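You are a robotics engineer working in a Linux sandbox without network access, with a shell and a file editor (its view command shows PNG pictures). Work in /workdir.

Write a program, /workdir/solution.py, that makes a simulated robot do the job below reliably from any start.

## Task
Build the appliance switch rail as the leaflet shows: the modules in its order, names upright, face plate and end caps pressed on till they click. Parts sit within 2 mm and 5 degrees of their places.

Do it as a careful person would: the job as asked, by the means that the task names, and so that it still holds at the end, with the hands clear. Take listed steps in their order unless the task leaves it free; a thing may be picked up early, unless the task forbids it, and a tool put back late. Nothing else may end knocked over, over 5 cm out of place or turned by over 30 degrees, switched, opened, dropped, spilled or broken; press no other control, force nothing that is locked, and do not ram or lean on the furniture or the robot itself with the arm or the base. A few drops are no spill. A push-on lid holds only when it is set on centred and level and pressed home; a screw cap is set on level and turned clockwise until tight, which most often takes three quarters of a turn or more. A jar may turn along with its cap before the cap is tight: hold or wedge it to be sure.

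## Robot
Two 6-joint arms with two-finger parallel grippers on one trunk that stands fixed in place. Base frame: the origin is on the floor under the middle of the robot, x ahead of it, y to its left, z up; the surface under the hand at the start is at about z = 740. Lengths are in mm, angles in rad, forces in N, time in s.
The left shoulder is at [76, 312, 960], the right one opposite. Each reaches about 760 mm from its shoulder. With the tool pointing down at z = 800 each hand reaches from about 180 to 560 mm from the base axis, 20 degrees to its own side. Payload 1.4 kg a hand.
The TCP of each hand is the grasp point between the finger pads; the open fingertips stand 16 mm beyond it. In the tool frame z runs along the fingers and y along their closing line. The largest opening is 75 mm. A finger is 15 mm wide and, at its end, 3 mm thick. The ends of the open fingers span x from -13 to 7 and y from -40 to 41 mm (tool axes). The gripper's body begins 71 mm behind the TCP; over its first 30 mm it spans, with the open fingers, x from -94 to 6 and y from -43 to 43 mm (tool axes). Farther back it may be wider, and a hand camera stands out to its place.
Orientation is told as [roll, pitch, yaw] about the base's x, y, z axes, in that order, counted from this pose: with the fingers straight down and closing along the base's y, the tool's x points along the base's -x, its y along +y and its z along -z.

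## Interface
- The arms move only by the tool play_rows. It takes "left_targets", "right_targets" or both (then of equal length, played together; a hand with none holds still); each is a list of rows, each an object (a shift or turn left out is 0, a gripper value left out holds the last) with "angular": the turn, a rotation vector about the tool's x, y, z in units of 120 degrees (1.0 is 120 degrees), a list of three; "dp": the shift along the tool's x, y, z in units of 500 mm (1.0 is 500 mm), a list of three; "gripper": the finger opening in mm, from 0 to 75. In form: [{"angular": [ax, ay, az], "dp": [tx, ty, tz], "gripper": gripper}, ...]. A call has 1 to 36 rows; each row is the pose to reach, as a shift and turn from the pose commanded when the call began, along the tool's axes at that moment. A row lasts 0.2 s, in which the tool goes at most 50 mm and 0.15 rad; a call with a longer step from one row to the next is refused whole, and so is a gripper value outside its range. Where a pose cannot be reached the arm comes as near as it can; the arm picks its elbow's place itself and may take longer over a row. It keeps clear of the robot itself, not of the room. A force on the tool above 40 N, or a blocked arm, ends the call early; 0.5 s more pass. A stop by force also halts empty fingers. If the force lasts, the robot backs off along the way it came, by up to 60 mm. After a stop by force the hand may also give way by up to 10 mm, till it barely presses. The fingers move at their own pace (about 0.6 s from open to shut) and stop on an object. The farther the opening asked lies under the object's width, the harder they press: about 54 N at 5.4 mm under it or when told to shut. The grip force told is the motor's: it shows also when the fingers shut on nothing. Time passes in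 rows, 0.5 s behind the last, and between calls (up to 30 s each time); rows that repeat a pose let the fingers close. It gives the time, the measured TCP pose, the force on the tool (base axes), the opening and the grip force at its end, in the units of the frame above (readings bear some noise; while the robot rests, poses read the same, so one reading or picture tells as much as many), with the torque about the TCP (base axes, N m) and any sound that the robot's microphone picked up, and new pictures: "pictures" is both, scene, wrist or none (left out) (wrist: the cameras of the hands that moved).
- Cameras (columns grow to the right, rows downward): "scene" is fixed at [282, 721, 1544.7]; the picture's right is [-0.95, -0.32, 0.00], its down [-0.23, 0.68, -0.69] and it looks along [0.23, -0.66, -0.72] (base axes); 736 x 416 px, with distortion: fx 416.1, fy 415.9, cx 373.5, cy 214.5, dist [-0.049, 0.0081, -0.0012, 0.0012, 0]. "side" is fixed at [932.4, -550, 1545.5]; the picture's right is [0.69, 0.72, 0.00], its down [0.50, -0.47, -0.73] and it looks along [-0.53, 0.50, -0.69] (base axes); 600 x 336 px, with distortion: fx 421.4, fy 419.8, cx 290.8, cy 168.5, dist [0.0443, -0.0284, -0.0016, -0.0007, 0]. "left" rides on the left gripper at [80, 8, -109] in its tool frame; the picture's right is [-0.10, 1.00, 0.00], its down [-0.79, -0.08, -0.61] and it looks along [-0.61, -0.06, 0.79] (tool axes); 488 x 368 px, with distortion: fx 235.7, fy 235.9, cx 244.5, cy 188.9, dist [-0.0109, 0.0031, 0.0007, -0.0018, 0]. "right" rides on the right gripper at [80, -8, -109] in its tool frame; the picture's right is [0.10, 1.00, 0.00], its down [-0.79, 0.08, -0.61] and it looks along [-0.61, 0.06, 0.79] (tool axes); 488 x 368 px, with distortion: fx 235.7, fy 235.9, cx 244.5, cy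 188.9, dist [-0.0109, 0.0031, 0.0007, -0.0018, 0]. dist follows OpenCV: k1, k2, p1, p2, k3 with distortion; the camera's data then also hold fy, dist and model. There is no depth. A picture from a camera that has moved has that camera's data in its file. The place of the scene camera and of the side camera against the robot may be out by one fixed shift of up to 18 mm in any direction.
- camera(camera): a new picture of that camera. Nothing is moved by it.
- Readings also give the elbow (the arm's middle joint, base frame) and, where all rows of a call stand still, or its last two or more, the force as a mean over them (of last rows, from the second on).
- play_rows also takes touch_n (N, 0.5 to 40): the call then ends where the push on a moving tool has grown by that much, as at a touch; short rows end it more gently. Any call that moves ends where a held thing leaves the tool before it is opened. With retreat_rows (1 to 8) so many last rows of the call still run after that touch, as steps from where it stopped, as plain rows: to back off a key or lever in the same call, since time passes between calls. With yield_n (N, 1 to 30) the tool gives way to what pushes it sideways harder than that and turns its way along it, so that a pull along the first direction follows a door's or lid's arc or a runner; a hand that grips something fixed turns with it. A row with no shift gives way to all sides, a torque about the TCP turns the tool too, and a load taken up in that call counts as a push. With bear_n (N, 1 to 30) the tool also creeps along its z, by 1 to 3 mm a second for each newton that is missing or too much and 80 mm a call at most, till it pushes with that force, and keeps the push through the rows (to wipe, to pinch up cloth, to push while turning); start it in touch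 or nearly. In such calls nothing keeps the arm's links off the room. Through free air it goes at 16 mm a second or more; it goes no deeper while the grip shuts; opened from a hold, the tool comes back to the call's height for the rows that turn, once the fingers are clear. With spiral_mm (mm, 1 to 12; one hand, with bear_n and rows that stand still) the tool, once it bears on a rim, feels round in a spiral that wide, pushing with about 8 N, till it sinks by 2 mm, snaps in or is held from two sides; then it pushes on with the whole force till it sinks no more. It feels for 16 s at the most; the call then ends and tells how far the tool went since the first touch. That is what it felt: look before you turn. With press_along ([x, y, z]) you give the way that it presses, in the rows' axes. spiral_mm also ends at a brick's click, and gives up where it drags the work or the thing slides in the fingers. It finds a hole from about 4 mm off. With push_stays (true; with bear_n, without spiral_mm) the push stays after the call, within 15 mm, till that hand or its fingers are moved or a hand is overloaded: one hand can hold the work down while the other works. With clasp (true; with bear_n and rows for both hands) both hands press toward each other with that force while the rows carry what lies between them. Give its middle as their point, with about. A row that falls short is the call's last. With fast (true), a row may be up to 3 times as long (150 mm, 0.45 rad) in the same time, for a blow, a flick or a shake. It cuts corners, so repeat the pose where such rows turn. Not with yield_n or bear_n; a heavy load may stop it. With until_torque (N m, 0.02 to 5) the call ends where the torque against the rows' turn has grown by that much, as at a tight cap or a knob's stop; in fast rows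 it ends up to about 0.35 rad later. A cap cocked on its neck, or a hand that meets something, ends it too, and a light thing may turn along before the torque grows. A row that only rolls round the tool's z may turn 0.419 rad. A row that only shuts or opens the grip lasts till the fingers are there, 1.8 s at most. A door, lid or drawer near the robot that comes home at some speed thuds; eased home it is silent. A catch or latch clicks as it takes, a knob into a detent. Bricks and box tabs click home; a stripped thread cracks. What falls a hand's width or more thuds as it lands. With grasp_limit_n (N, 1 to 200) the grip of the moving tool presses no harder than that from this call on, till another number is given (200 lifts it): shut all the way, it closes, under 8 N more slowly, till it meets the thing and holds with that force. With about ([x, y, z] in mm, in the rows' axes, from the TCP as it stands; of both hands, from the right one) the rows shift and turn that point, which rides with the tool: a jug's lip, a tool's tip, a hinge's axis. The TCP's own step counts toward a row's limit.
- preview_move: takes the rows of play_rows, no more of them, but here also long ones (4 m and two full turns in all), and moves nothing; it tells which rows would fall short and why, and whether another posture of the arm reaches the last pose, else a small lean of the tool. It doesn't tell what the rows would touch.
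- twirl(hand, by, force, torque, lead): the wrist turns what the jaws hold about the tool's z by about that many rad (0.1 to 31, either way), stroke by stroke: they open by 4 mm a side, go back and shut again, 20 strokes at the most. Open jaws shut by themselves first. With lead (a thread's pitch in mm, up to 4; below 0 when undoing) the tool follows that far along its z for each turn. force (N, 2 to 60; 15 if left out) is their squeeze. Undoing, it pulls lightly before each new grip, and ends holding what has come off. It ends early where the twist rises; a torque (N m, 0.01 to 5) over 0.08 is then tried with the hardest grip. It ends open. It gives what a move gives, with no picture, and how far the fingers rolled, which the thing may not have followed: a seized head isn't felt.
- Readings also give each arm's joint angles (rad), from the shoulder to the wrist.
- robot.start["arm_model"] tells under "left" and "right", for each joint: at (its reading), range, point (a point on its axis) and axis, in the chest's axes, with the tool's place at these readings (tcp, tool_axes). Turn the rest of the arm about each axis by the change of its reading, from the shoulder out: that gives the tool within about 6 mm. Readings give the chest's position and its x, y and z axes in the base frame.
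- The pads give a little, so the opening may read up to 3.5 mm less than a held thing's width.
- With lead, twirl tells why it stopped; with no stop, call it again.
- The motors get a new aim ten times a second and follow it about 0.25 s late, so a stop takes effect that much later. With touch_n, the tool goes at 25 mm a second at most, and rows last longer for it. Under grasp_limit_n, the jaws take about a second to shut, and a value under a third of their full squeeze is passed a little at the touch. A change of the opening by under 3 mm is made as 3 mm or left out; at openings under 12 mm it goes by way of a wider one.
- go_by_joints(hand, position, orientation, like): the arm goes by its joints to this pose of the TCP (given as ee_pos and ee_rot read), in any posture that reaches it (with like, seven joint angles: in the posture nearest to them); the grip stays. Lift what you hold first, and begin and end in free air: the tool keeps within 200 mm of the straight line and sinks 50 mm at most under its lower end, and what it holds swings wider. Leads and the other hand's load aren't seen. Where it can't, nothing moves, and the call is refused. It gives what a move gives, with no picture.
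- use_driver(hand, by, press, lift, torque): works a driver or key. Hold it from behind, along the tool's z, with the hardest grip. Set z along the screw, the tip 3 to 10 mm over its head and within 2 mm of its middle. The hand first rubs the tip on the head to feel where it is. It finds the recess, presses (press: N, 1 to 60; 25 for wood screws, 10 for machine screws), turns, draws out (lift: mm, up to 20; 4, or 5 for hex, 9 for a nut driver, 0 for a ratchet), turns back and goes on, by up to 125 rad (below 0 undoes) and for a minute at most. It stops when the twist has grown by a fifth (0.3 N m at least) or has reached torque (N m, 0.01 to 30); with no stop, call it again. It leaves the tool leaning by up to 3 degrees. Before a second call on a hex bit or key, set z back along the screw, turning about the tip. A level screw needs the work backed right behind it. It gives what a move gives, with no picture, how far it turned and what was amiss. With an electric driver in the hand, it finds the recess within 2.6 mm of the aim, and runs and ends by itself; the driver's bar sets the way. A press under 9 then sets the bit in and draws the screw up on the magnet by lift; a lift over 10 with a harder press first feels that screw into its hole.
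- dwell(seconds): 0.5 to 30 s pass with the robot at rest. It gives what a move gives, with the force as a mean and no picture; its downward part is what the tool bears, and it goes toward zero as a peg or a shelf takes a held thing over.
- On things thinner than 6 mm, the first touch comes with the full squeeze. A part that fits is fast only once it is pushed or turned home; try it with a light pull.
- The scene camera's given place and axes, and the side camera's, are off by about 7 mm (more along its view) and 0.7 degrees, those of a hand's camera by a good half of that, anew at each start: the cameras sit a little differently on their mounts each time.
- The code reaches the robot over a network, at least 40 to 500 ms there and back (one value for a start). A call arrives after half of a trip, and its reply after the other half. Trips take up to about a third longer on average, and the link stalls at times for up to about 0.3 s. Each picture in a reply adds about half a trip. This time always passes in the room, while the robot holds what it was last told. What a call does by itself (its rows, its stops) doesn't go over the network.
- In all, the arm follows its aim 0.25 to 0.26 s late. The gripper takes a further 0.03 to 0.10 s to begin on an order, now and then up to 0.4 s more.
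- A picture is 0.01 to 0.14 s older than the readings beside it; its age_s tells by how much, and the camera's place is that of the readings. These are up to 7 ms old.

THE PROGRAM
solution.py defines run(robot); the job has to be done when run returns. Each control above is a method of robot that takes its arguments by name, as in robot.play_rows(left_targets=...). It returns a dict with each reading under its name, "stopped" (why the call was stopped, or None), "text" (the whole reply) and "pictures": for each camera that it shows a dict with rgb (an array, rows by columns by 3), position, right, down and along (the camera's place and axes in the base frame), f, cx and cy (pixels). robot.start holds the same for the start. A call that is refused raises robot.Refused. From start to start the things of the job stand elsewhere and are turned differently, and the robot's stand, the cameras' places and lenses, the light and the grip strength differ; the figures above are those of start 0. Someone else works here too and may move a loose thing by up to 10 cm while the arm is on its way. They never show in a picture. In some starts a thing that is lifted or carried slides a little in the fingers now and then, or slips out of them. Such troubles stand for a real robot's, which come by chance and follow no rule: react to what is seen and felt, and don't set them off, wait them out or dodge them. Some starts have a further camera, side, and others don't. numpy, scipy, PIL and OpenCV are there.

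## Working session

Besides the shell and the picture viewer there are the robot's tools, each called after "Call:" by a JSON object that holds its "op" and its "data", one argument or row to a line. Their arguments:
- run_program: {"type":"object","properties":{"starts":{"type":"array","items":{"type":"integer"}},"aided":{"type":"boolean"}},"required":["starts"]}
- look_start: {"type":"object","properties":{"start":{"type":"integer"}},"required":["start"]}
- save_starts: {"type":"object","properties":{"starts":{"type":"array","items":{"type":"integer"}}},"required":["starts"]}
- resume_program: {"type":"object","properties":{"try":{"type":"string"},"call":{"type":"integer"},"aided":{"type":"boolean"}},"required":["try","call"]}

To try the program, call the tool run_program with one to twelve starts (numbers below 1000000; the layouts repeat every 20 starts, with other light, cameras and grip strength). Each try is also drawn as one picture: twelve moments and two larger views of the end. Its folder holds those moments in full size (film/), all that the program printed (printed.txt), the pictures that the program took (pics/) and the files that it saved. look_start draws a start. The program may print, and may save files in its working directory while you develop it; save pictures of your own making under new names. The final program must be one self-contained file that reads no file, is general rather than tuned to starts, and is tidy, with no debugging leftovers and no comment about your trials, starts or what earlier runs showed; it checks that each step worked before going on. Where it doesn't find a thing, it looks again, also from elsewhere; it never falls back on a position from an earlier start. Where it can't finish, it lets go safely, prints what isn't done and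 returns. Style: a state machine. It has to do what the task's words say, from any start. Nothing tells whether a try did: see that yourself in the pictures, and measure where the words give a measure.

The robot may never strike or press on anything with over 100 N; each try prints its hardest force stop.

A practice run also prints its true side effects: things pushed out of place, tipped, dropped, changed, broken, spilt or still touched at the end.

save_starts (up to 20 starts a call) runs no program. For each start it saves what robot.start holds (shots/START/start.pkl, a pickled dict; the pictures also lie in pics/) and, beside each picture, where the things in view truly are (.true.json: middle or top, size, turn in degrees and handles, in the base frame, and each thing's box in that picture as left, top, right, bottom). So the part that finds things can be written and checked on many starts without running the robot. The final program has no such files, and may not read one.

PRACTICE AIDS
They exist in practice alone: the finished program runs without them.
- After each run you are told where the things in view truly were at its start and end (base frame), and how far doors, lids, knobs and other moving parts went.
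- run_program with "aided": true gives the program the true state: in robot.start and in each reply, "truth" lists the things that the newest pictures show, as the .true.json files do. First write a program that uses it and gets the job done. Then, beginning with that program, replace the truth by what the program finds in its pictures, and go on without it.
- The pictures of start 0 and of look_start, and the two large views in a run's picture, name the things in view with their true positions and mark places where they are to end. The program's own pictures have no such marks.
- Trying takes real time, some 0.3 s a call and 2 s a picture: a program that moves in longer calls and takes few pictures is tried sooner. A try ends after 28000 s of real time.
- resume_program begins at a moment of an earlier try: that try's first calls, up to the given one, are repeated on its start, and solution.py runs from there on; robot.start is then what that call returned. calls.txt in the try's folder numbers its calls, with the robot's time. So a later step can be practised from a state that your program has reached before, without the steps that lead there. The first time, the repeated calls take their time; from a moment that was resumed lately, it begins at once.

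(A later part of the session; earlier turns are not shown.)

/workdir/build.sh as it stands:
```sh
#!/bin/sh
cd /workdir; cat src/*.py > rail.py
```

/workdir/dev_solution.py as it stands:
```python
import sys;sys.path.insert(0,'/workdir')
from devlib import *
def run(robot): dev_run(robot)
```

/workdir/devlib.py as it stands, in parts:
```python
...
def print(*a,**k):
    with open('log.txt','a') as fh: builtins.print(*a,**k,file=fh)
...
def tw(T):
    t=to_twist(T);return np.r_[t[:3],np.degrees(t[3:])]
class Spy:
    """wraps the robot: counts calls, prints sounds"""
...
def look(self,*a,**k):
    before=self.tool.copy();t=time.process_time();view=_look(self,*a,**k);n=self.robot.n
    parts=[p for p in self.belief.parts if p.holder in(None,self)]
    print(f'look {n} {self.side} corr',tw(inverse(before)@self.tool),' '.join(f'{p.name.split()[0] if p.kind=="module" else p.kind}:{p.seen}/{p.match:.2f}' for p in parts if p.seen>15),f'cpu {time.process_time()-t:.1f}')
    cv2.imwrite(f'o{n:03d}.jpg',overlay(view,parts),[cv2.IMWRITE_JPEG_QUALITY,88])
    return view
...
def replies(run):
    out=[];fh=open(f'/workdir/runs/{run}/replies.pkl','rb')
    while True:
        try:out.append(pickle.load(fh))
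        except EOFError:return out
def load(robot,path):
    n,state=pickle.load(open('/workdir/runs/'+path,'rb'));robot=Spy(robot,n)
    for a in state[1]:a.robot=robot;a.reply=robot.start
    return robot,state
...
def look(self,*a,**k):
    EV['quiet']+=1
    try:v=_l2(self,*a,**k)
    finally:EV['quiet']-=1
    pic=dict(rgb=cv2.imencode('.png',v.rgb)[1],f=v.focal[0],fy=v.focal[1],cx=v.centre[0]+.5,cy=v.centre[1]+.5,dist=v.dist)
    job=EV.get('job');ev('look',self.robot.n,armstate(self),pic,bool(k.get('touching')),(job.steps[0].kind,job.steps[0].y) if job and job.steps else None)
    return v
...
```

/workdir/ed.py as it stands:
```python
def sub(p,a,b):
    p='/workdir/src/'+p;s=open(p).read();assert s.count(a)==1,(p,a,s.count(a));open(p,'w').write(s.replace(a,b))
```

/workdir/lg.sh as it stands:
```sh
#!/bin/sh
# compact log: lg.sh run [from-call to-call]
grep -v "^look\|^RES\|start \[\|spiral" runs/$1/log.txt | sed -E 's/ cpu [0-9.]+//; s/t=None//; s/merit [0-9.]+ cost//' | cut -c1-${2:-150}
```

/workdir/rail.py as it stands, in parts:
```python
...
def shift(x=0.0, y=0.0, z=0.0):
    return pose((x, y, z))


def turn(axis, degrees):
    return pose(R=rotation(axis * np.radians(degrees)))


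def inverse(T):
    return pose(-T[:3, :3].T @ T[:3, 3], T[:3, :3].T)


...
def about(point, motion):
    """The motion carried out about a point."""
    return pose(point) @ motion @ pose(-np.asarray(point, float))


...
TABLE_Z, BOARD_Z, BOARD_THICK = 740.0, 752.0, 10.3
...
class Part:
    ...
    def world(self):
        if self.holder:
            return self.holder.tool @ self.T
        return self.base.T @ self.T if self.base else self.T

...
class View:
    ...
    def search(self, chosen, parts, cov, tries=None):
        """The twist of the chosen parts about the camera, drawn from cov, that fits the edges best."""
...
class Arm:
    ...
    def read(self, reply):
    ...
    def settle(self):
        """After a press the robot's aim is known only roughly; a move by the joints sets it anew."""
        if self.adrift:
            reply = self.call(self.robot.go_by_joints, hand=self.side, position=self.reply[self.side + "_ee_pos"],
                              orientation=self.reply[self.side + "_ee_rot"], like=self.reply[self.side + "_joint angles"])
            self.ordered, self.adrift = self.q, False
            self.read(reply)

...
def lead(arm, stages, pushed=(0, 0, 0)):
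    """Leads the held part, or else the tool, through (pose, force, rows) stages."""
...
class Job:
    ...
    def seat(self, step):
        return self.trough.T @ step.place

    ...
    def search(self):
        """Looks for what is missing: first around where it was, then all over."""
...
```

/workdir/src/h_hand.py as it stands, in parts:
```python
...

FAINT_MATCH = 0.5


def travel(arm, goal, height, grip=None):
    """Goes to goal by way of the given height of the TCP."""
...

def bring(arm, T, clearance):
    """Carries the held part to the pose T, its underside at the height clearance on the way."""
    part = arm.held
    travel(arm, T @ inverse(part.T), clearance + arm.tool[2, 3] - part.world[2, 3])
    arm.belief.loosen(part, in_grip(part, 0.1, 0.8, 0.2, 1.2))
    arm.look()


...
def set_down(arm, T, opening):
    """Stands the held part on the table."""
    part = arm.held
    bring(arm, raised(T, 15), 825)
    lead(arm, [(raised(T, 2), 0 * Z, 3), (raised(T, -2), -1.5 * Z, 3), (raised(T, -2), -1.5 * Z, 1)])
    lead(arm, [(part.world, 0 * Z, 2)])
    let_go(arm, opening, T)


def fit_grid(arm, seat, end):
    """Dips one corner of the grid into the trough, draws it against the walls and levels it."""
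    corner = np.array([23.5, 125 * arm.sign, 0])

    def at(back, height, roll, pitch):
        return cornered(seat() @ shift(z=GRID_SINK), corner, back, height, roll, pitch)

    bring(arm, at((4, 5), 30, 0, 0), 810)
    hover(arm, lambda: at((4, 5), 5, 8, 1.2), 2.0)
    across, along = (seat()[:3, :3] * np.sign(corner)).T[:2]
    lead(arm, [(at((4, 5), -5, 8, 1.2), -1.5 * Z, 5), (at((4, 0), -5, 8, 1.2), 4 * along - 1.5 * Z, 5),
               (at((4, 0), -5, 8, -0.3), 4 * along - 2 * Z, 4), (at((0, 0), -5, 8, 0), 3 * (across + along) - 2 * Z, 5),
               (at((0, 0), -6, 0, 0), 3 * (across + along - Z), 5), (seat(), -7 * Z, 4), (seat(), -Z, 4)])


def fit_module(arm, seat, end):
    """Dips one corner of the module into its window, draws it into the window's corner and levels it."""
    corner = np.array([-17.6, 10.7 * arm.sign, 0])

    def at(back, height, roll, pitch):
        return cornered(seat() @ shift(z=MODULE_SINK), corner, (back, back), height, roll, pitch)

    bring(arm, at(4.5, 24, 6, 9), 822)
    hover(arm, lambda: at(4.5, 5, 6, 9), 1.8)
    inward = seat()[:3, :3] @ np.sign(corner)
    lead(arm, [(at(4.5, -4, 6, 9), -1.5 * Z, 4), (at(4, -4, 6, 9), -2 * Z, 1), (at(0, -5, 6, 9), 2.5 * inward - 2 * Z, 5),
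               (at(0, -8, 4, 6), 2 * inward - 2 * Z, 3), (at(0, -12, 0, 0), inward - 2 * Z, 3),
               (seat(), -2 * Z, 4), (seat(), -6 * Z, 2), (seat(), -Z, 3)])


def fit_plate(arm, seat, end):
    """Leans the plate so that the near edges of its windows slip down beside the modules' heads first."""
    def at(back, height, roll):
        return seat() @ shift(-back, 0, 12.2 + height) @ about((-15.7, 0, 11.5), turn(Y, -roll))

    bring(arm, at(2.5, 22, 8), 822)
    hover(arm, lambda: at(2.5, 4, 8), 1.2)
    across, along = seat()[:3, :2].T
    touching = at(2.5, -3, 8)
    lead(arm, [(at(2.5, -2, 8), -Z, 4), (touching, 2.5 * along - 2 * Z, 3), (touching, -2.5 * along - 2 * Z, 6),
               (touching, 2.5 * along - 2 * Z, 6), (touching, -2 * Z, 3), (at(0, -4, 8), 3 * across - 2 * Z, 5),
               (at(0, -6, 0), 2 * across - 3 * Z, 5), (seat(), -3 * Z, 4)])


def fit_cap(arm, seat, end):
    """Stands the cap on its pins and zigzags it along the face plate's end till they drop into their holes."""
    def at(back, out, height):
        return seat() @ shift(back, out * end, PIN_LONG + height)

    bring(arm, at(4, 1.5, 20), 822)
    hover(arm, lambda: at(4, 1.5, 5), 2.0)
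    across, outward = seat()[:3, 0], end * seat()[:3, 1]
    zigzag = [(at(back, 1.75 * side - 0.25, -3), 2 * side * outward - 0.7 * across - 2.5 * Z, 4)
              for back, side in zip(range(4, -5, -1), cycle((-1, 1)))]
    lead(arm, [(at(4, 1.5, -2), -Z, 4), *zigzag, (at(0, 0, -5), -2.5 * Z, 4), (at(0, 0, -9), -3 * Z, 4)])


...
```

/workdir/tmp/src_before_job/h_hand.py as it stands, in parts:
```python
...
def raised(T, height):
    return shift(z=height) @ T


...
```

```bash
cd /workdir; python3 - <<'E'
from ed import sub
sub('h_hand.py','FAINT_MATCH = 0.5\n','FAINT_MATCH = 0.5\n# Height of a carried part\'s underside; it allows for the arm sagging on the way.\nCARRY_Z = TABLE_Z + 105\n')
sub('h_hand.py','''def bring(arm, T, clearance):
    """Carries the held part to the pose T, its underside at the height clearance on the way."""
    part = arm.held
    travel(arm, T @ inverse(part.T), clearance + arm.tool[2, 3] - part.world[2, 3])''','''def bring(arm, T):
    """Carries the held part over the others to the pose T."""
    part = arm.held
    travel(arm, T @ inverse(part.T), CARRY_Z + arm.tool[2, 3] - part.world[2, 3])''')
sub('h_hand.py','bring(arm, raised(T, 15), 825)','bring(arm, raised(T, 15))')
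sub('h_hand.py','bring(arm, at((4, 5), 30, 0, 0), 810)','bring(arm, at((4, 5), 30, 0, 0))')
sub('h_hand.py','bring(arm, at(4.5, 24, 6, 9), 822)','bring(arm, at(4.5, 24, 6, 9))')
sub('h_hand.py','bring(arm, at(2.5, 22, 8), 822)','bring(arm, at(2.5, 22, 8))')
sub('h_hand.py','bring(arm, at(4, 1.5, 20), 822)','bring(arm, at(4, 1.5, 20))')
sub('h_hand.py','''(at(0, -6, 0), 2 * across - 3 * Z, 5), (seat(), -3 * Z, 4)])''','''(at(0, -6, 0), 2 * across - 3 * Z, 5), (at(0, -8, 0), -2.5 * across - 3 * Z, 5), (seat(), -3 * Z, 4)])''')
E
./build.sh; ./lg.sh 032_start612 | grep -n "face plate" | head -20; ./lg.sh 030_start608 | grep -n "face plate" | head; ls runs/032_start612/ck2*
```

```text
2:   missing [] gland 1 [('trough', [485.0, 45.0, 752.0, -0.0], 0.99), ('grid', [572.0, 45.0, 760.0, -0.0], 0.91), ('face plate', [655.0, 45.0, 761.0, 0
6:   plan face plate left  0.000 at [655.4  44.8 760.6   0.1   0.    0.3] [390. 215. 740.   0.   0.   0.]
76:## choose call 219  face plate
77:   plan face plate left  0.000 at [389.4 212.1 740.6  -0.1  -0.   -0.2] 
78:## pick call 219  face plate
79:## fit call 227 t=364.6 face plate
80:## recover call 239  face plate
81:   TROUBLE the face plate didn't go in
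83:## choose call 240 t=385.0 face plate
84:## fit call 240 t=385.0 face plate
85:## recover call 252  face plate
86:   TROUBLE the face plate didn't go in
88:## choose call 253 t=403.9 face plate
89:## fit call 253 t=403.9 face plate
90:## release call 261  face plate
93:## press call 264  face plate
2:   missing [('module', 'pale')] gland 1 [('trough', [485.0, 45.0, 752.0, 0.0], 0.98), ('grid', [571.0, 45.0, 760.0, -0.0], 0.93), ('face plate', [656.
5:   missing [] gland 1 [('trough', [485.0, 45.0, 752.0, 0.0], 0.69), ('grid', [571.0, 46.0, 760.0, -0.0], 0.81), ('face plate', [657.0, 45.0, 760.0, -0
9:   plan face plate left  0.025 at [656.6  45.5 759.7  -0.   -0.1  -0.1] [390. 215. 740.   0.   0.   0.]
79:## choose call 213  face plate
80:   plan face plate left  0.000 at [387.7 211.8 740.7  -0.   -0.   -0.3] 
81:## pick call 213  face plate
82:## fit call 219 t=373.8 face plate
83:## recover call 231  face plate
84:   TROUBLE the face plate didn't go in
86:## choose call 232 t=394.5 face plate
runs/032_start612/ck201.pkl
runs/032_start612/ck219.pkl
runs/032_start612/ck240.pkl
runs/032_start612/ck253.pkl
runs/032_start612/ck273.pkl
runs/032_start612/ck299.pkl
```

```bash
cd /workdir; cat > solution.py <<'E'
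import sys;sys.path.insert(0,'/workdir')
from devlib import *
def run(robot):
    n,job=pickle.load(open('/workdir/runs/032_start612/ck240.pkl','rb'));robot=Spy(robot,n);job.robot=robot
    for a in job.arms:a.robot=robot
    arm=job.arm;last=[r for r in replies('032_start612') if r[0]==238][0][3]
    arm.read(last);arm.adrift=True;arm.settle()
    seat=lambda:job.seat(job.steps[0])
    def show():
        arm.look(touching=True);print(tw(inverse(seat())@arm.held.world),[(t['name'][:5],t['centre'],t['tilt']) for t in robot.last.get('truth') or [] if 'plate' in t['name'] or 'grid' in t['name']])
    show()
    def at(back, height, roll):
        return seat() @ shift(-back, 0, 12.2 + height) @ about((-15.7, 0, 11.5), turn(Y, -roll))
    across=seat()[:3,0]
    lead(arm,[(at(0, -6, 0), 2 * across - 3 * Z, 5)]);show()
    lead(arm,[(at(0, -8, 0), -2.5 * across - 3 * Z, 5), (seat(), -3 * Z, 4)],2*across-3*Z);show()
E
```

```text
(no output)
```

Call:
{"op": "resume_program", "data": {
  "try": "032_start612",
  "call": 239,
  "aided": true
}}

```text
start 612: the program ran to its end; ended at 388 s after 6 calls; force stops 0; side effects: rail cover is still touched; picture: runs/035_start612/film.png
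truly, at the start (base frame, mm): module grid middle [571.0, 45.0, 768.0], turned -90.0 degrees; red hob module middle [493.0, -225.0, 774.0], turned -90.0 degrees; white fuse module middle [493.0, 250.0, 774.0], turned -90.0 degrees; blue fridge module middle [568.0, 415.0, 774.0], turned -90.0 degrees; white fuse module middle [493.0, 380.0, 774.0], turned -90.0 degrees; yellow hood module middle [493.0, 315.0, 774.0], turned -90.0 degrees; white fuse module middle [568.0, -325.0, 774.0], turned -90.0 degrees; green washer module middle [493.0, -160.0, 774.0], turned -90.0 degrees; white fuse module middle [493.0, -290.0, 774.0], turned -90.0 degrees; face plate middle [656.0, 45.0, 767.0], turned -90.0 degrees; end cap middle [493.0, 445.0, 766.0], turned -90.0 degrees; end cap middle [493.0, -355.0, 766.0], turned -90.0 degrees; aluminium trough middle [484.0, 56.0, 769.0], turned -90.0 degrees; switch kit board middle [568.0, 45.0, 751.0], turned -90.0 degrees
truly, at the end (base frame, mm): module grid middle [483.0, 45.0, 786.0], turned -90.0 degrees; red hob module middle [483.0, 143.0, 788.0], turned -90.0 degrees; white fuse module middle [483.0, 59.0, 788.0], turned -90.0 degrees; blue fridge module middle [483.0, 87.0, 788.0], turned -90.0 degrees; white fuse module middle [483.0, 115.0, 788.0], turned -90.0 degrees; yellow hood module middle [483.0, 31.0, 788.0], turned -90.0 degrees; white fuse module middle [483.0, -53.0, 788.0], turned -90.0 degrees; green washer module middle [483.0, -25.0, 788.0], turned -90.0 degrees; white fuse module middle [483.0, 3.0, 788.0], turned -90.0 degrees; face plate middle [483.0, 45.0, 795.0], turned -90.0 degrees; end cap middle [493.0, 445.0, 766.0], turned -90.0 degrees; end cap middle [493.0, -355.0, 766.0], turned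 -90.0 degrees; aluminium trough middle [483.0, 56.0, 769.0], turned -90.0 degrees; switch kit board middle [568.0, 45.0, 751.0], turned -90.0 degrees; switch rail leaflet middle [838.0, 39.0, 873.0], turned -89.0 degrees
truly, parts that move: laser bracket slides from 0 (shut) to 160 (open) mm: -0 at the start, -0 to -0 on the way, -0 at the end; laser pole crank turns from 0 (shut) to 2880 (open) degrees: -0 at the start, -0 to -0 on the way, -0 at the end
```

```bash
cd /workdir; grep -v "^look" runs/035_start612/log.txt | cut -c1-260; cat runs/035_start612/printed.txt | tail -5
```

```text
[ 0.8  0.7  8.  -0.2 -1.1  0.2] [('modul', [484.0, 45.0, 786.0], 0), ('face ', [485.0, 45.0, 801.0], 1)]
[ 0.6  0.6  7.7 -0.1 -0.2  0.2] [('modul', [484.0, 45.0, 786.0], 0), ('face ', [485.0, 45.0, 801.0], 0)]
[-0.7  0.8  1.4  0.1  0.5 -0.3] [('modul', [483.0, 45.0, 786.0], 0), ('face ', [483.0, 45.0, 795.0], 1)]
```

```bash
cd /workdir; cp dev_solution.py solution.py
```

```text
(no output)
```

Call:
{"op": "run_program", "data": {
  "starts": [618,602,7753,617,614,315,308,415]
}}

```text
start 618: the program ran to its end; ended at 646 s after 322 calls; force stops 0; side effects: none; picture: runs/036_start618/film.png
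truly, at the start (base frame, mm): module grid middle [571.0, 45.0, 768.0], turned -90.0 degrees; red hob module middle [493.0, -225.0, 774.0], turned -90.0 degrees; white fuse module middle [493.0, 250.0, 774.0], turned -90.0 degrees; blue fridge module middle [568.0, 415.0, 774.0], turned -90.0 degrees; white fuse module middle [493.0, 380.0, 774.0], turned -90.0 degrees; yellow hood module middle [493.0, 315.0, 774.0], turned -90.0 degrees; white fuse module middle [568.0, -325.0, 774.0], turned -90.0 degrees; green washer module middle [493.0, -160.0, 774.0], turned -90.0 degrees; white fuse module middle [493.0, -290.0, 774.0], turned -90.0 degrees; face plate middle [656.0, 45.0, 767.0], turned -90.0 degrees; end cap middle [493.0, 445.0, 766.0], turned -90.0 degrees; end cap middle [493.0, -355.0, 766.0], turned -90.0 degrees
truly, at the end (base frame, mm): module grid middle [484.0, 45.0, 786.0], turned -90.0 degrees; red hob module middle [484.0, 143.0, 788.0], turned -90.0 degrees; white fuse module middle [484.0, 59.0, 788.0], turned -90.0 degrees; blue fridge module middle [484.0, 87.0, 788.0], turned -90.0 degrees; white fuse module middle [484.0, 115.0, 788.0], turned -90.0 degrees; yellow hood module middle [484.0, 31.0, 788.0], turned -90.0 degrees; white fuse module middle [484.0, -53.0, 788.0], turned -90.0 degrees; green washer module middle [484.0, -25.0, 788.0], turned -90.0 degrees; white fuse module middle [484.0, 3.0, 788.0], turned -90.0 degrees; face plate middle [484.0, 45.0, 793.0], turned -90.0 degrees; end cap middle [484.0, 183.0, 790.0], turned -89.0 degrees; end cap middle [484.0, -93.0, 790.0], turned -91.0 degrees; aluminium trough middle [484.0, 55.0, 769.0], turned -90.0 degrees; switch kit board middle [568.0, 45.0, 751.0], turned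 -90.0 degrees
truly, parts that move: laser bracket slides from 0 (shut) to 160 (open) mm: -0 at the start, -0 to -0 on the way, -0 at the end; laser pole crank turns from 0 (shut) to 2880 (open) degrees: -0 at the start, -0 to -0 on the way, -0 at the end
Setback: the fuse isn't where it was
The rail is built.

start 602: the program ran to its end; ended at 485 s after 292 calls; force stops 0; side effects: none; picture: runs/036_start602/film.png
truly, at the start (base frame, mm): module grid middle [571.0, 45.0, 768.0], turned -90.0 degrees; red hob module middle [493.0, -225.0, 774.0], turned -90.0 degrees; white fuse module middle [493.0, 250.0, 774.0], turned -90.0 degrees; blue fridge module middle [568.0, 415.0, 774.0], turned -90.0 degrees; white fuse module middle [493.0, 380.0, 774.0], turned -90.0 degrees; yellow hood module middle [493.0, 315.0, 774.0], turned -90.0 degrees; white fuse module middle [568.0, -325.0, 774.0], turned -90.0 degrees; green washer module middle [493.0, -160.0, 774.0], turned -90.0 degrees; white fuse module middle [493.0, -290.0, 774.0], turned -90.0 degrees; face plate middle [656.0, 45.0, 767.0], turned -90.0 degrees; end cap middle [493.0, 445.0, 766.0], turned -90.0 degrees; end cap middle [493.0, -355.0, 766.0], turned -90.0 degrees; aluminium trough middle [484.0, 56.0, 769.0], turned -90.0 degrees; switch kit board middle [568.0, 45.0, 751.0], turned -90.0 degrees
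truly, at the end (base frame, mm): module grid middle [484.0, 44.0, 786.0], turned -90.0 degrees; red hob module middle [483.0, 142.0, 788.0], turned -90.0 degrees; white fuse module middle [484.0, 58.0, 788.0], turned -90.0 degrees; blue fridge module middle [484.0, 86.0, 788.0], turned -90.0 degrees; white fuse module middle [484.0, 114.0, 788.0], turned -90.0 degrees; yellow hood module middle [484.0, 30.0, 788.0], turned -90.0 degrees; white fuse module middle [484.0, -54.0, 788.0], turned -90.0 degrees; green washer module middle [484.0, -26.0, 788.0], turned -90.0 degrees; white fuse module middle [484.0, 2.0, 788.0], turned -90.0 degrees; face plate middle [484.0, 44.0, 793.0], turned -90.0 degrees; end cap middle [484.0, 182.0, 790.0], turned -89.0 degrees; end cap middle [484.0, -94.0, 790.0], turned -91.0 degrees; aluminium trough middle [484.0, 55.0, 769.0], turned -90.0 degrees; switch kit board middle [568.0, 45.0, 751.0], turned -90.0 degrees
truly, parts that move: laser bracket slides from 0 (shut) to 160 (open) mm: -0 at the start, -0 to -0 on the way, -0 at the end; laser pole crank turns from 0 (shut) to 2880 (open) degrees: -0 at the start, -0 to -0 on the way, -0 at the end
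Setback: the red module isn't where it was
The rail is built.

start 7753: the program ran to its end; ended at 644 s after 323 calls; force stops 0; side effects: none; picture: runs/036_start7753/film.png
truly, at the start (base frame, mm): module grid middle [571.0, 45.0, 768.0], turned -90.0 degrees; red hob module middle [493.0, -225.0, 774.0], turned -90.0 degrees; white fuse module middle [493.0, 250.0, 774.0], turned -90.0 degrees; blue fridge module middle [568.0, 415.0, 774.0], turned -90.0 degrees; white fuse module middle [493.0, 380.0, 774.0], turned -90.0 degrees; yellow hood module middle [493.0, 315.0, 774.0], turned -90.0 degrees; white fuse module middle [568.0, -325.0, 774.0], turned -90.0 degrees; green washer module middle [493.0, -160.0, 774.0], turned -90.0 degrees; white fuse module middle [493.0, -290.0, 774.0], turned -90.0 degrees; face plate middle [656.0, 45.0, 767.0], turned -90.0 degrees; end cap middle [493.0, 445.0, 766.0], turned -90.0 degrees; end cap middle [493.0, -355.0, 766.0], turned -90.0 degrees; aluminium trough middle [484.0, 56.0, 769.0], turned -90.0 degrees; switch kit board middle [568.0, 45.0, 751.0], turned -90.0 degrees
truly, at the end (base frame, mm): module grid middle [484.0, 44.0, 786.0], turned -90.0 degrees; red hob module middle [483.0, 143.0, 788.0], turned -90.0 degrees; white fuse module middle [483.0, 59.0, 788.0], turned -90.0 degrees; blue fridge module middle [483.0, 87.0, 788.0], turned -90.0 degrees; white fuse module middle [483.0, 115.0, 788.0], turned -90.0 degrees; yellow hood module middle [483.0, 31.0, 788.0], turned -90.0 degrees; white fuse module middle [483.0, -53.0, 788.0], turned -90.0 degrees; green washer module middle [483.0, -25.0, 788.0], turned -90.0 degrees; white fuse module middle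 [483.0, 3.0, 788.0], turned -90.0 degrees; face plate middle [483.0, 45.0, 793.0], turned -90.0 degrees; end cap middle [483.0, 183.0, 790.0], turned -89.0 degrees; end cap middle [483.0, -93.0, 790.0], turned -90.0 degrees; aluminium trough middle [483.0, 55.0, 769.0], turned -90.0 degrees; switch kit board middle [568.0, 45.0, 751.0], turned -90.0 degrees
truly, parts that move: laser bracket slides from 0 (shut) to 160 (open) mm: -0 at the start, -0 to -0 on the way, -0 at the end; laser pole crank turns from 0 (shut) to 2880 (open) degrees: -0 at the start, -0 to -0 on the way, -0 at the end
Setback: the left arm was stopped: stopped in row 20 (left hand): the held thing left the tool; the commanded pose is now the measured one
The rail is built.

start 617: the program ran to its end; ended at 533 s after 331 calls; force stops 0; side effects: none; picture: runs/036_start617/film.png
truly, at the start (base frame, mm): module grid middle [571.0, 45.0, 768.0], turned -90.0 degrees; red hob module middle [493.0, -225.0, 774.0], turned -90.0 degrees; white fuse module middle [493.0, 250.0, 774.0], turned -90.0 degrees; blue fridge module middle [568.0, 415.0, 774.0], turned -90.0 degrees; white fuse module middle [493.0, 380.0, 774.0], turned -90.0 degrees; yellow hood module middle [493.0, 315.0, 774.0], turned -90.0 degrees; white fuse module middle [568.0, -325.0, 774.0], turned -90.0 degrees; green washer module middle [493.0, -160.0, 774.0], turned -90.0 degrees; white fuse module middle [493.0, -290.0, 774.0], turned -90.0 degrees; face plate middle [656.0, 45.0, 767.0], turned -90.0 degrees; end cap middle [493.0, 445.0, 766.0], turned -90.0 degrees; end cap middle [493.0, -355.0, 766.0], turned -90.0 degrees; aluminium trough middle [484.0, 56.0, 769.0], turned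 -90.0 degrees; switch kit board middle [568.0, 45.0, 751.0], turned -90.0 degrees
truly, at the end (base frame, mm): module grid middle [484.0, 45.0, 786.0], turned -90.0 degrees; red hob module middle [483.0, 143.0, 788.0], turned -90.0 degrees; white fuse module middle [484.0, 59.0, 788.0], turned -90.0 degrees; blue fridge module middle [484.0, 87.0, 788.0], turned -90.0 degrees; white fuse module middle [483.0, 115.0, 788.0], turned -90.0 degrees; yellow hood module middle [484.0, 31.0, 788.0], turned -90.0 degrees; white fuse module middle [484.0, -53.0, 788.0], turned -90.0 degrees; green washer module middle [484.0, -25.0, 788.0], turned -90.0 degrees; white fuse module middle [484.0, 3.0, 788.0], turned -90.0 degrees; face plate middle [484.0, 45.0, 793.0], turned -90.0 degrees; end cap middle [483.0, 183.0, 790.0], turned -90.0 degrees; end cap middle [484.0, -93.0, 790.0], turned -91.0 degrees; aluminium trough middle [484.0, 56.0, 769.0], turned -90.0 degrees; switch kit board middle [568.0, 45.0, 751.0], turned -90.0 degrees
truly, parts that move: laser bracket slides from 0 (shut) to 160 (open) mm: -0 at the start, -0 to -0 on the way, -0 at the end; laser pole crank turns from 0 (shut) to 2880 (open) degrees: -0 at the start, -0 to -0 on the way, -0 at the end
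Setback: the left arm was stopped: stopped in row 18 (left hand): the held thing left the tool; the commanded pose is now the measured one
The rail is built.

start 614: the program ran to its end; ended at 546 s after 302 calls; force stops 0; side effects: none; picture: runs/036_start614/film.png
truly, at the start (base frame, mm): module grid middle [571.0, 45.0, 768.0], turned -90.0 degrees; red hob module middle [493.0, -225.0, 774.0], turned -90.0 degrees; white fuse module middle [493.0, 250.0, 774.0], turned -90.0 degrees; blue fridge module middle [568.0, 415.0, 774.0], turned -90.0 degrees; white fuse module middle [493.0, 380.0, 774.0], turned -90.0 degrees; yellow hood module middle [493.0, 315.0, 774.0], turned -90.0 degrees; white fuse module middle [568.0, -325.0, 774.0], turned -90.0 degrees; green washer module middle [493.0, -160.0, 774.0], turned -90.0 degrees; white fuse module middle [493.0, -290.0, 774.0], turned -90.0 degrees; face plate middle [656.0, 45.0, 767.0], turned -90.0 degrees; end cap middle [493.0, 445.0, 766.0], turned -90.0 degrees; end cap middle [493.0, -355.0, 766.0], turned -90.0 degrees; aluminium trough middle [484.0, 56.0, 769.0], turned -90.0 degrees; switch kit board middle [568.0, 45.0, 751.0], turned -90.0 degrees
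truly, at the end (base frame, mm): module grid middle [484.0, 45.0, 786.0], turned -90.0 degrees; red hob module middle [483.0, 143.0, 788.0], turned -90.0 degrees; white fuse module middle [483.0, 59.0, 788.0], turned -90.0 degrees; blue fridge module middle [483.0, 87.0, 788.0], turned -90.0 degrees; white fuse module middle [483.0, 115.0, 788.0], turned -90.0 degrees; yellow hood module middle [484.0, 31.0, 788.0], turned -90.0 degrees; white fuse module middle [484.0, -53.0, 788.0], turned -90.0 degrees; green washer module middle [484.0, -25.0, 788.0], turned -90.0 degrees; white fuse module middle [484.0, 3.0, 788.0], turned -90.0 degrees; face plate middle [483.0, 45.0, 793.0], turned -90.0 degrees; end cap middle [483.0, 183.0, 790.0], turned -91.0 degrees; end cap middle [484.0, -93.0, 790.0], turned -90.0 degrees; aluminium trough middle [483.0, 56.0, 769.0], turned -90.0 degrees; switch kit board middle [568.0, 45.0, 751.0], turned -90.0 degrees
truly, parts that move: laser bracket slides from 0 (shut) to 160 (open) mm: -0 at the start, -0 to -0 on the way, -0 at the end; laser pole crank turns from 0 (shut) to 2880 (open) degrees: -0 at the start, -0 to -0 on the way, -0 at the end
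The rail is built.

start 315: the program ran to its end; ended at 509 s after 302 calls; force stops 0; side effects: none; picture: runs/036_start315/film.png
truly, at the start (base frame, mm): module grid middle [571.0, 45.0, 768.0], turned -90.0 degrees; red hob module middle [493.0, -225.0, 774.0], turned -90.0 degrees; white fuse module middle [493.0, 250.0, 774.0], turned -90.0 degrees; blue fridge module middle [568.0, 415.0, 774.0], turned -90.0 degrees; white fuse module middle [493.0, 380.0, 774.0], turned -90.0 degrees; yellow hood module middle [493.0, 315.0, 774.0], turned -90.0 degrees; white fuse module middle [568.0, -325.0, 774.0], turned -90.0 degrees; green washer module middle [493.0, -160.0, 774.0], turned -90.0 degrees; white fuse module middle [493.0, -290.0, 774.0], turned -90.0 degrees; face plate middle [656.0, 45.0, 767.0], turned -90.0 degrees; end cap middle [493.0, 445.0, 766.0], turned -90.0 degrees; end cap middle [493.0, -355.0, 766.0], turned -90.0 degrees; aluminium trough middle [484.0, 56.0, 769.0], turned -90.0 degrees; switch kit board middle [568.0, 45.0, 751.0], turned -90.0 degrees
truly, at the end (base frame, mm): module grid middle [484.0, 45.0, 786.0], turned -90.0 degrees; red hob module middle [484.0, 143.0, 788.0], turned -90.0 degrees; white fuse module middle [484.0, 59.0, 788.0], turned -90.0 degrees; blue fridge module middle [484.0, 87.0, 788.0], turned -90.0 degrees; white fuse module middle [484.0, 115.0, 788.0], turned -90.0 degrees; yellow hood module middle [484.0, 31.0, 788.0], turned -90.0 degrees; white fuse module middle [484.0, -53.0, 788.0], turned -90.0 degrees; green washer module middle [483.0, -25.0, 788.0], turned -90.0 degrees; white fuse module middle [484.0, 3.0, 788.0], turned -90.0 degrees;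 face plate middle [484.0, 45.0, 793.0], turned -90.0 degrees; end cap middle [484.0, 183.0, 790.0], turned -91.0 degrees; end cap middle [484.0, -93.0, 790.0], turned -90.0 degrees; aluminium trough middle [484.0, 56.0, 769.0], turned -90.0 degrees; switch kit board middle [568.0, 45.0, 751.0], turned -90.0 degrees
truly, parts that move: laser bracket slides from 0 (shut) to 160 (open) mm: -0 at the start, -0 to -0 on the way, -0 at the end; laser pole crank turns from 0 (shut) to 2880 (open) degrees: -0 at the start, -0 to -0 on the way, -0 at the end
Setback: the fuse isn't where it was
The rail is built.

start 308: the program ran to its end; ended at 609 s after 328 calls; force stops 0; side effects: none; picture: runs/036_start308/film.png
truly, at the start (base frame, mm): module grid middle [571.0, 45.0, 768.0], turned -90.0 degrees; red hob module middle [493.0, -225.0, 774.0], turned -90.0 degrees; white fuse module middle [493.0, 250.0, 774.0], turned -90.0 degrees; blue fridge module middle [568.0, 415.0, 774.0], turned -90.0 degrees; white fuse module middle [493.0, 380.0, 774.0], turned -90.0 degrees; yellow hood module middle [493.0, 315.0, 774.0], turned -90.0 degrees; white fuse module middle [568.0, -325.0, 774.0], turned -90.0 degrees; green washer module middle [493.0, -160.0, 774.0], turned -90.0 degrees; white fuse module middle [493.0, -290.0, 774.0], turned -90.0 degrees; face plate middle [656.0, 45.0, 767.0], turned -90.0 degrees; end cap middle [493.0, 445.0, 766.0], turned -90.0 degrees; end cap middle [493.0, -355.0, 766.0], turned -90.0 degrees; aluminium trough middle [484.0, 56.0, 769.0], turned -90.0 degrees; switch kit board middle [568.0, 45.0, 751.0], turned -90.0 degrees
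truly, at the end (base frame, mm): module grid middle [484.0, 46.0, 786.0], turned -90.0 degrees; red hob module middle [483.0, 144.0, 788.0], turned -90.0 degrees; white fuse module middle [484.0, 60.0, 788.0], turned -90.0 degrees; blue fridge module middle [484.0, 88.0, 788.0], turned -90.0 degrees; white fuse module middle [484.0, 116.0, 788.0], turned -90.0 degrees; yellow hood module middle [484.0, 32.0, 788.0], turned -90.0 degrees; white fuse module middle [484.0, -52.0, 788.0], turned -90.0 degrees; green washer module middle [484.0, -24.0, 788.0], turned -90.0 degrees; white fuse module middle [484.0, 4.0, 788.0], turned -90.0 degrees; face plate middle [484.0, 46.0, 793.0], turned -90.0 degrees; end cap middle [484.0, 184.0, 790.0], turned -89.0 degrees; end cap middle [484.0, -92.0, 790.0], turned -90.0 degrees; aluminium trough middle [484.0, 56.0, 769.0], turned -90.0 degrees; switch kit board middle [568.0, 45.0, 751.0], turned -90.0 degrees
truly, parts that move: laser bracket slides from 0 (shut) to 160 (open) mm: -0 at the start, -0 to -0 on the way, -0 at the end; laser pole crank turns from 0 (shut) to 2880 (open) degrees: -0 at the start, -0 to -0 on the way, -0 at the end
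Setback: the red module isn't where it was
The rail is built.

start 415: the program ran to its end; ended at 558 s after 325 calls; force stops 0; side effects: none; picture: runs/036_start415/film.png
truly, at the start (base frame, mm): module grid middle [571.0, 45.0, 768.0], turned -90.0 degrees; red hob module middle [493.0, -225.0, 774.0], turned -90.0 degrees; white fuse module middle [493.0, 250.0, 774.0], turned -90.0 degrees; blue fridge module middle [568.0, 415.0, 774.0], turned -90.0 degrees; white fuse module middle [493.0, 380.0, 774.0], turned -90.0 degrees; yellow hood module middle [493.0, 315.0, 774.0], turned -90.0 degrees; white fuse module middle [568.0, -325.0, 774.0], turned -90.0 degrees; green washer module middle [493.0, -160.0, 774.0], turned -90.0 degrees; white fuse module middle [493.0, -290.0, 774.0], turned -90.0 degrees; face plate middle [656.0, 45.0, 767.0], turned -90.0 degrees; end cap middle [493.0, 445.0, 766.0], turned -90.0 degrees; end cap middle [493.0, -355.0, 766.0], turned -90.0 degrees
truly, at the end (base frame, mm): module grid middle [484.0, 46.0, 786.0], turned -90.0 degrees; red hob module middle [484.0, 144.0, 788.0], turned -90.0 degrees; white fuse module middle [484.0, 116.0, 788.0], turned -90.0 degrees; blue fridge module middle [484.0, 88.0, 788.0], turned -90.0 degrees; white fuse module middle [484.0, 60.0, 788.0], turned -90.0 degrees; yellow hood module middle [484.0, 32.0, 788.0], turned -90.0 degrees; white fuse module middle [483.0, -52.0, 788.0], turned -90.0 degrees; green washer module middle [483.0, -24.0, 788.0], turned -90.0 degrees; white fuse module middle [484.0, 4.0, 788.0], turned -90.0 degrees; face plate middle [484.0, 45.0, 793.0], turned -90.0 degrees; end cap middle [484.0, 183.0, 790.0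], turned -90.0 degrees; end cap middle [484.0, -93.0, 790.0], turned -90.0 degrees; aluminium trough middle [484.0, 56.0, 769.0], turned -90.0 degrees
truly, parts that move: laser bracket slides from 0 (shut) to 160 (open) mm: -0 at the start, -0 to -0 on the way, -0 at the end; laser pole crank turns from 0 (shut) to 2880 (open) degrees: -0 at the start, -0 to -0 on the way, -0 at the end
Setback: the fuse isn't where it was
Setback: the left hand doesn't get into place with the fuse
The rail is built.
```

```bash
cd /workdir; cat > snd.sh <<'E'
#!/bin/sh
for r in runs/$1_*; do echo "$r: $(grep 'heard' $r/log.txt | sed -E 's/ +\[call ([0-9]+) \] heard: ([a-z ,]+)\[+[^,]*,[^,]*,([^]]*)\]+ *(bear)?/\1 \2[\3]\4;/' | tr -d '\n')"; done
E
chmod +x snd.sh; ./snd.sh 036; for r in 036_start7753 036_start617 032_start617 032_start7753 032_start614; do echo == $r; ./lg.sh $r 130| grep -B3 -A9 STOPPED | grep -v "missing\|TROUBLE\|## choose" | head -10 | cut -c1-110; done
```

```text
runs/036_start308: 264 snap [ 25.8]bear;291 snap [ 22.0];322 snap [ 18.5];
runs/036_start315: 242 snap [ 26.7]bear;267 snap [ 22.1];296 snap [ 22.3];
runs/036_start415: 263 snap [ 26.1]bear;288 snap [ 22.3];319 snap [ 22.1];
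runs/036_start602: 236 snap [ 27.4]bear;261 snap [ 22.8];286 snap [ 22.2];
runs/036_start614: 239 snap [ 20.6];265 snap [ 21.2];296 snap [ 21.3];
runs/036_start617: 273 snap [ 26.8]bear;302 snap [ 21.0];325 snap [ 22.8];
runs/036_start618: 258 snap [ 27.3]bear;293 snap [ 23.0];316 snap [ 22.1];
runs/036_start7753: 260 snap [ 21.7];288 snap [ 23.6];317 snap [ 20.2];
== 036_start7753
   plan face plate left  0.050 at [655.8  43.6 760.   -0.    0.   -0.2] [390. 215. 740.   0.   0.   0.]
## pick call 18  grid
## put_aside call 25 t=53.3 grid
   [call 26 ] STOPPED stopped in row 20 (left hand): the held thing left the tool; the commanded pose is now t
## recover call 26 t=58.1 grid
   off [-95.7 172.6 -26.8   0.3   0.2  -0.3] latched False open 0.4
## search call 29 t=63.3 grid
   plan grid left  0.000 at [571.8  44.2 759.6   0.1  -0.1  -0.1] 
## pick call 31  grid
== 036_start617
   plan face plate left  0.025 at [656.1  45.1 760.2  -0.1  -0.   -0.1] [390. 215. 740.   0.   0.   0.]
## pick call 18  grid
## put_aside call 25 t=44.1 grid
   [call 26 ] STOPPED stopped in row 18 (left hand): the held thing left the tool; the commanded pose is now t
## recover call 26 t=48.4 grid
   off [-99.5 171.3 -22.    0.3   0.6  -0.2] latched False open 0.0
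## search call 29 t=52.6 grid
   plan grid left  0.000 at [571.2  44.9 760.4   0.   -0.1   0.1] 
## pick call 31  grid
== 032_start617
   plan face plate left  0.025 at [656.1  45.1 760.2  -0.1  -0.   -0.1] [390. 215. 740.   0.   0.   0.]
## pick call 18  grid
## put_aside call 31 t=50.0 grid
   [call 32 ] STOPPED stopped in row 17 (left hand): the held thing left the tool; the commanded pose is now t
## recover call 32 t=53.9 grid
   off [-96.  172.  -19.9   0.5   0.7  -0.1] latched False open 0.0
## search call 35 t=58.0 grid
   plan grid left  0.000 at [571.3  45.2 760.4  -0.   -0.2  -0. ] 
## pick call 37  grid
== 032_start7753
   plan grid left  0.000 at [571.5  44.  760.    0.    0.   -0.1] 
## pick call 32  grid
## fit call 39 t=80.9 grid
   [call 40 ] STOPPED stopped in row 6 (left hand): the held thing left the tool; the commanded pose is now th
## recover call 40 t=83.1 grid
   off [10.  -1.9 33.9  0.3  0.4  0.3] latched False open 0.0
   plan grid left  0.000 at [494.1  42.3 782.7   0.   -0.    0.2] 
## pick call 43 t=88.2 grid
## recover call 47  grid
== 032_start614
   plan face plate left  0.000 at [386.7 213.6 740.7  -0.    0.    0.1] 
## pick call 205  face plate
## fit call 211 t=380.6 face plate
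   [call 212 ] STOPPED stopped in row 6 (left hand): the held thing left the tool; the commanded pose is now t
## recover call 212 t=382.4 face plate
   off [-60.5 108.9  36.5  -0.3  -3.5  -0.2] latched False open 0.0
## search call 215 t=387.0 face plate
   plan face plate left  0.000 at [395.7 210.  740.2  -0.1  -0.1   2.1] 
## pick call 217  face plate
```

```bash
cd /workdir; cat mc1.py | head -50; grep -h -A6 "TROUBLE the \(fuse\|red\|blue\|green\|yellow\|end cap\).*isn't where" runs/0[23]*/log.txt | grep -c TROUBLE; python3 - <<'E'
import glob,re
for f in sorted(glob.glob('/workdir/runs/0[123]*/log.txt')):
    L=[l for l in open(f) if 'plan ' in l or 'TROUBLE' in l]
    for i,l in enumerate(L):
        if re.search(r"TROUBLE the (fuse|red|blue|green|yellow|end cap).*isn't where",l) and 0<i<len(L)-1:
            g=lambda s:[round(float(v)) for v in re.search(r'at \[([^]]*)\]',s).group(1).split()] if 'at [' in s else None
            a,b=g(L[i-1]),g(L[i+1])
            if a and b:print(f[14:26],l.split()[2],a[:2],'->',b[:3],b[5],end=' | ')
E
```

```text
from devlib import *
import sys
class R:
    class Refused(Exception):pass
rng=np.random.default_rng(int(sys.argv[1]))
res=[]
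for it in range(int(sys.argv[2])):
    if it%20==0:
        r=R();r.start=pickle.load(open(f'shots/{rng.integers(20)}/start.pkl','rb'));job=Job(r)
        P=truth_world(job.belief);job.board=P['board']
        home={n:p.T.copy() for n,p in P.items()}
        for a in job.arms:a.error[:6]=ERROR_SPREAD[:6]*rng.standard_normal(6)*.7
    for n,p in P.items():p.T=home[n].copy()
    P['plate'].T=shift(390,215,740);P['grid'].T=shift(484,45,778)
    name=rng.choice(['red','fuse1','blue','fuse2','yellow','fuse3','green','fuse4','relay'])
    p=P['red' if name=='relay' else name]
    if name=='relay':p.T=shift(390,rng.choice([-75,-10]),740)
    T0=p.T.copy()
    while True:
        a=rng.uniform(0,2*np.pi);d=rng.uniform(40,100)
        p.T=shift(d*np.cos(a),d*np.sin(a))@T0@turn(Z,rng.uniform(-15,15))
        loc=np.abs(p.T[:2,3]-(568,45))
        on=(loc<np.array(BOARD_HALF)-15).all();off=(loc>np.array(BOARD_HALF)+22).any()
        if (name=='relay' and not off) or (name!='relay' and not on):continue
        if not any(overlap(p,o,6) for o in job.others(p)):break
    y=dict(red=98,blue=42,yellow=-14,green=-70,relay=98).get(name,rng.choice([70,14,-42,-98]))
    p.colour='x';st=Step('module','x',y)
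    try:pl=job.best_plan(st);out=f'{pl.grasp.arm.side} {pl.merit:.2f} {"relay" if pl.spot is not None else ""}'
    except GiveUp:out='FAIL'
    p.colour=None
    print(name,p.T[:2,3].round(),round(heading(p.T)),y,out,flush=True)
23
019_start101 fuse [493, 380] -> [493, 250, 753] 0 | 023_start308 red [494, -226] -> [553, -265, 752] 2 | 023_start309 fuse [494, 239] -> [542, 223, 752] -3 | 023_start314 green [493, -160] -> [548, -134, 752] 4 | 023_start316 blue [569, 416] -> [580, 360, 752] 11 | 024_start401 red [390, -77] -> [327, -28, 740] 0 | 024_start403 fuse [493, -292] -> [568, -326, 752] -1 | 024_start404 red [493, -225] -> [558, -230, 752] -1 | 024_start406 red [493, -226] -> [545, -225, 752] 0 | 024_start410 yellow [493, 315] -> [546, 307, 752] 0 | 025_start419 red [390, -76] -> [406, -20, 740] -1 | 025_start420 fuse [487, 260] -> [546, 239, 752] 0 | 025_start421 fuse [493, -292] -> [572, -273, 752] 1 | 025_start422 fuse [493, -290] -> [560, -290, 752] 5 | 026_start501 red [487, 120] -> [541, 162, 752] -4 | 030_start602 red [392, -78] -> [394, -24, 740] 0 | 030_start610 fuse [493, 380] -> [493, 250, 753] 0 | 032_start772 fuse [488, 248] -> [590, 237, 752] -1 | 036_start308 red [493, -226] -> [551, -262, 752] -5 | 036_start315 fuse [494, 230] -> [544, 210, 752] -5 | 036_start415 fuse [493, 380] -> [545, 376, 752] 0 | 036_start602 red [493, -228] -> [581, -265, 752] -6 | 036_start618 fuse [493, -290] -> [566, -280, 752] 2 | 
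```

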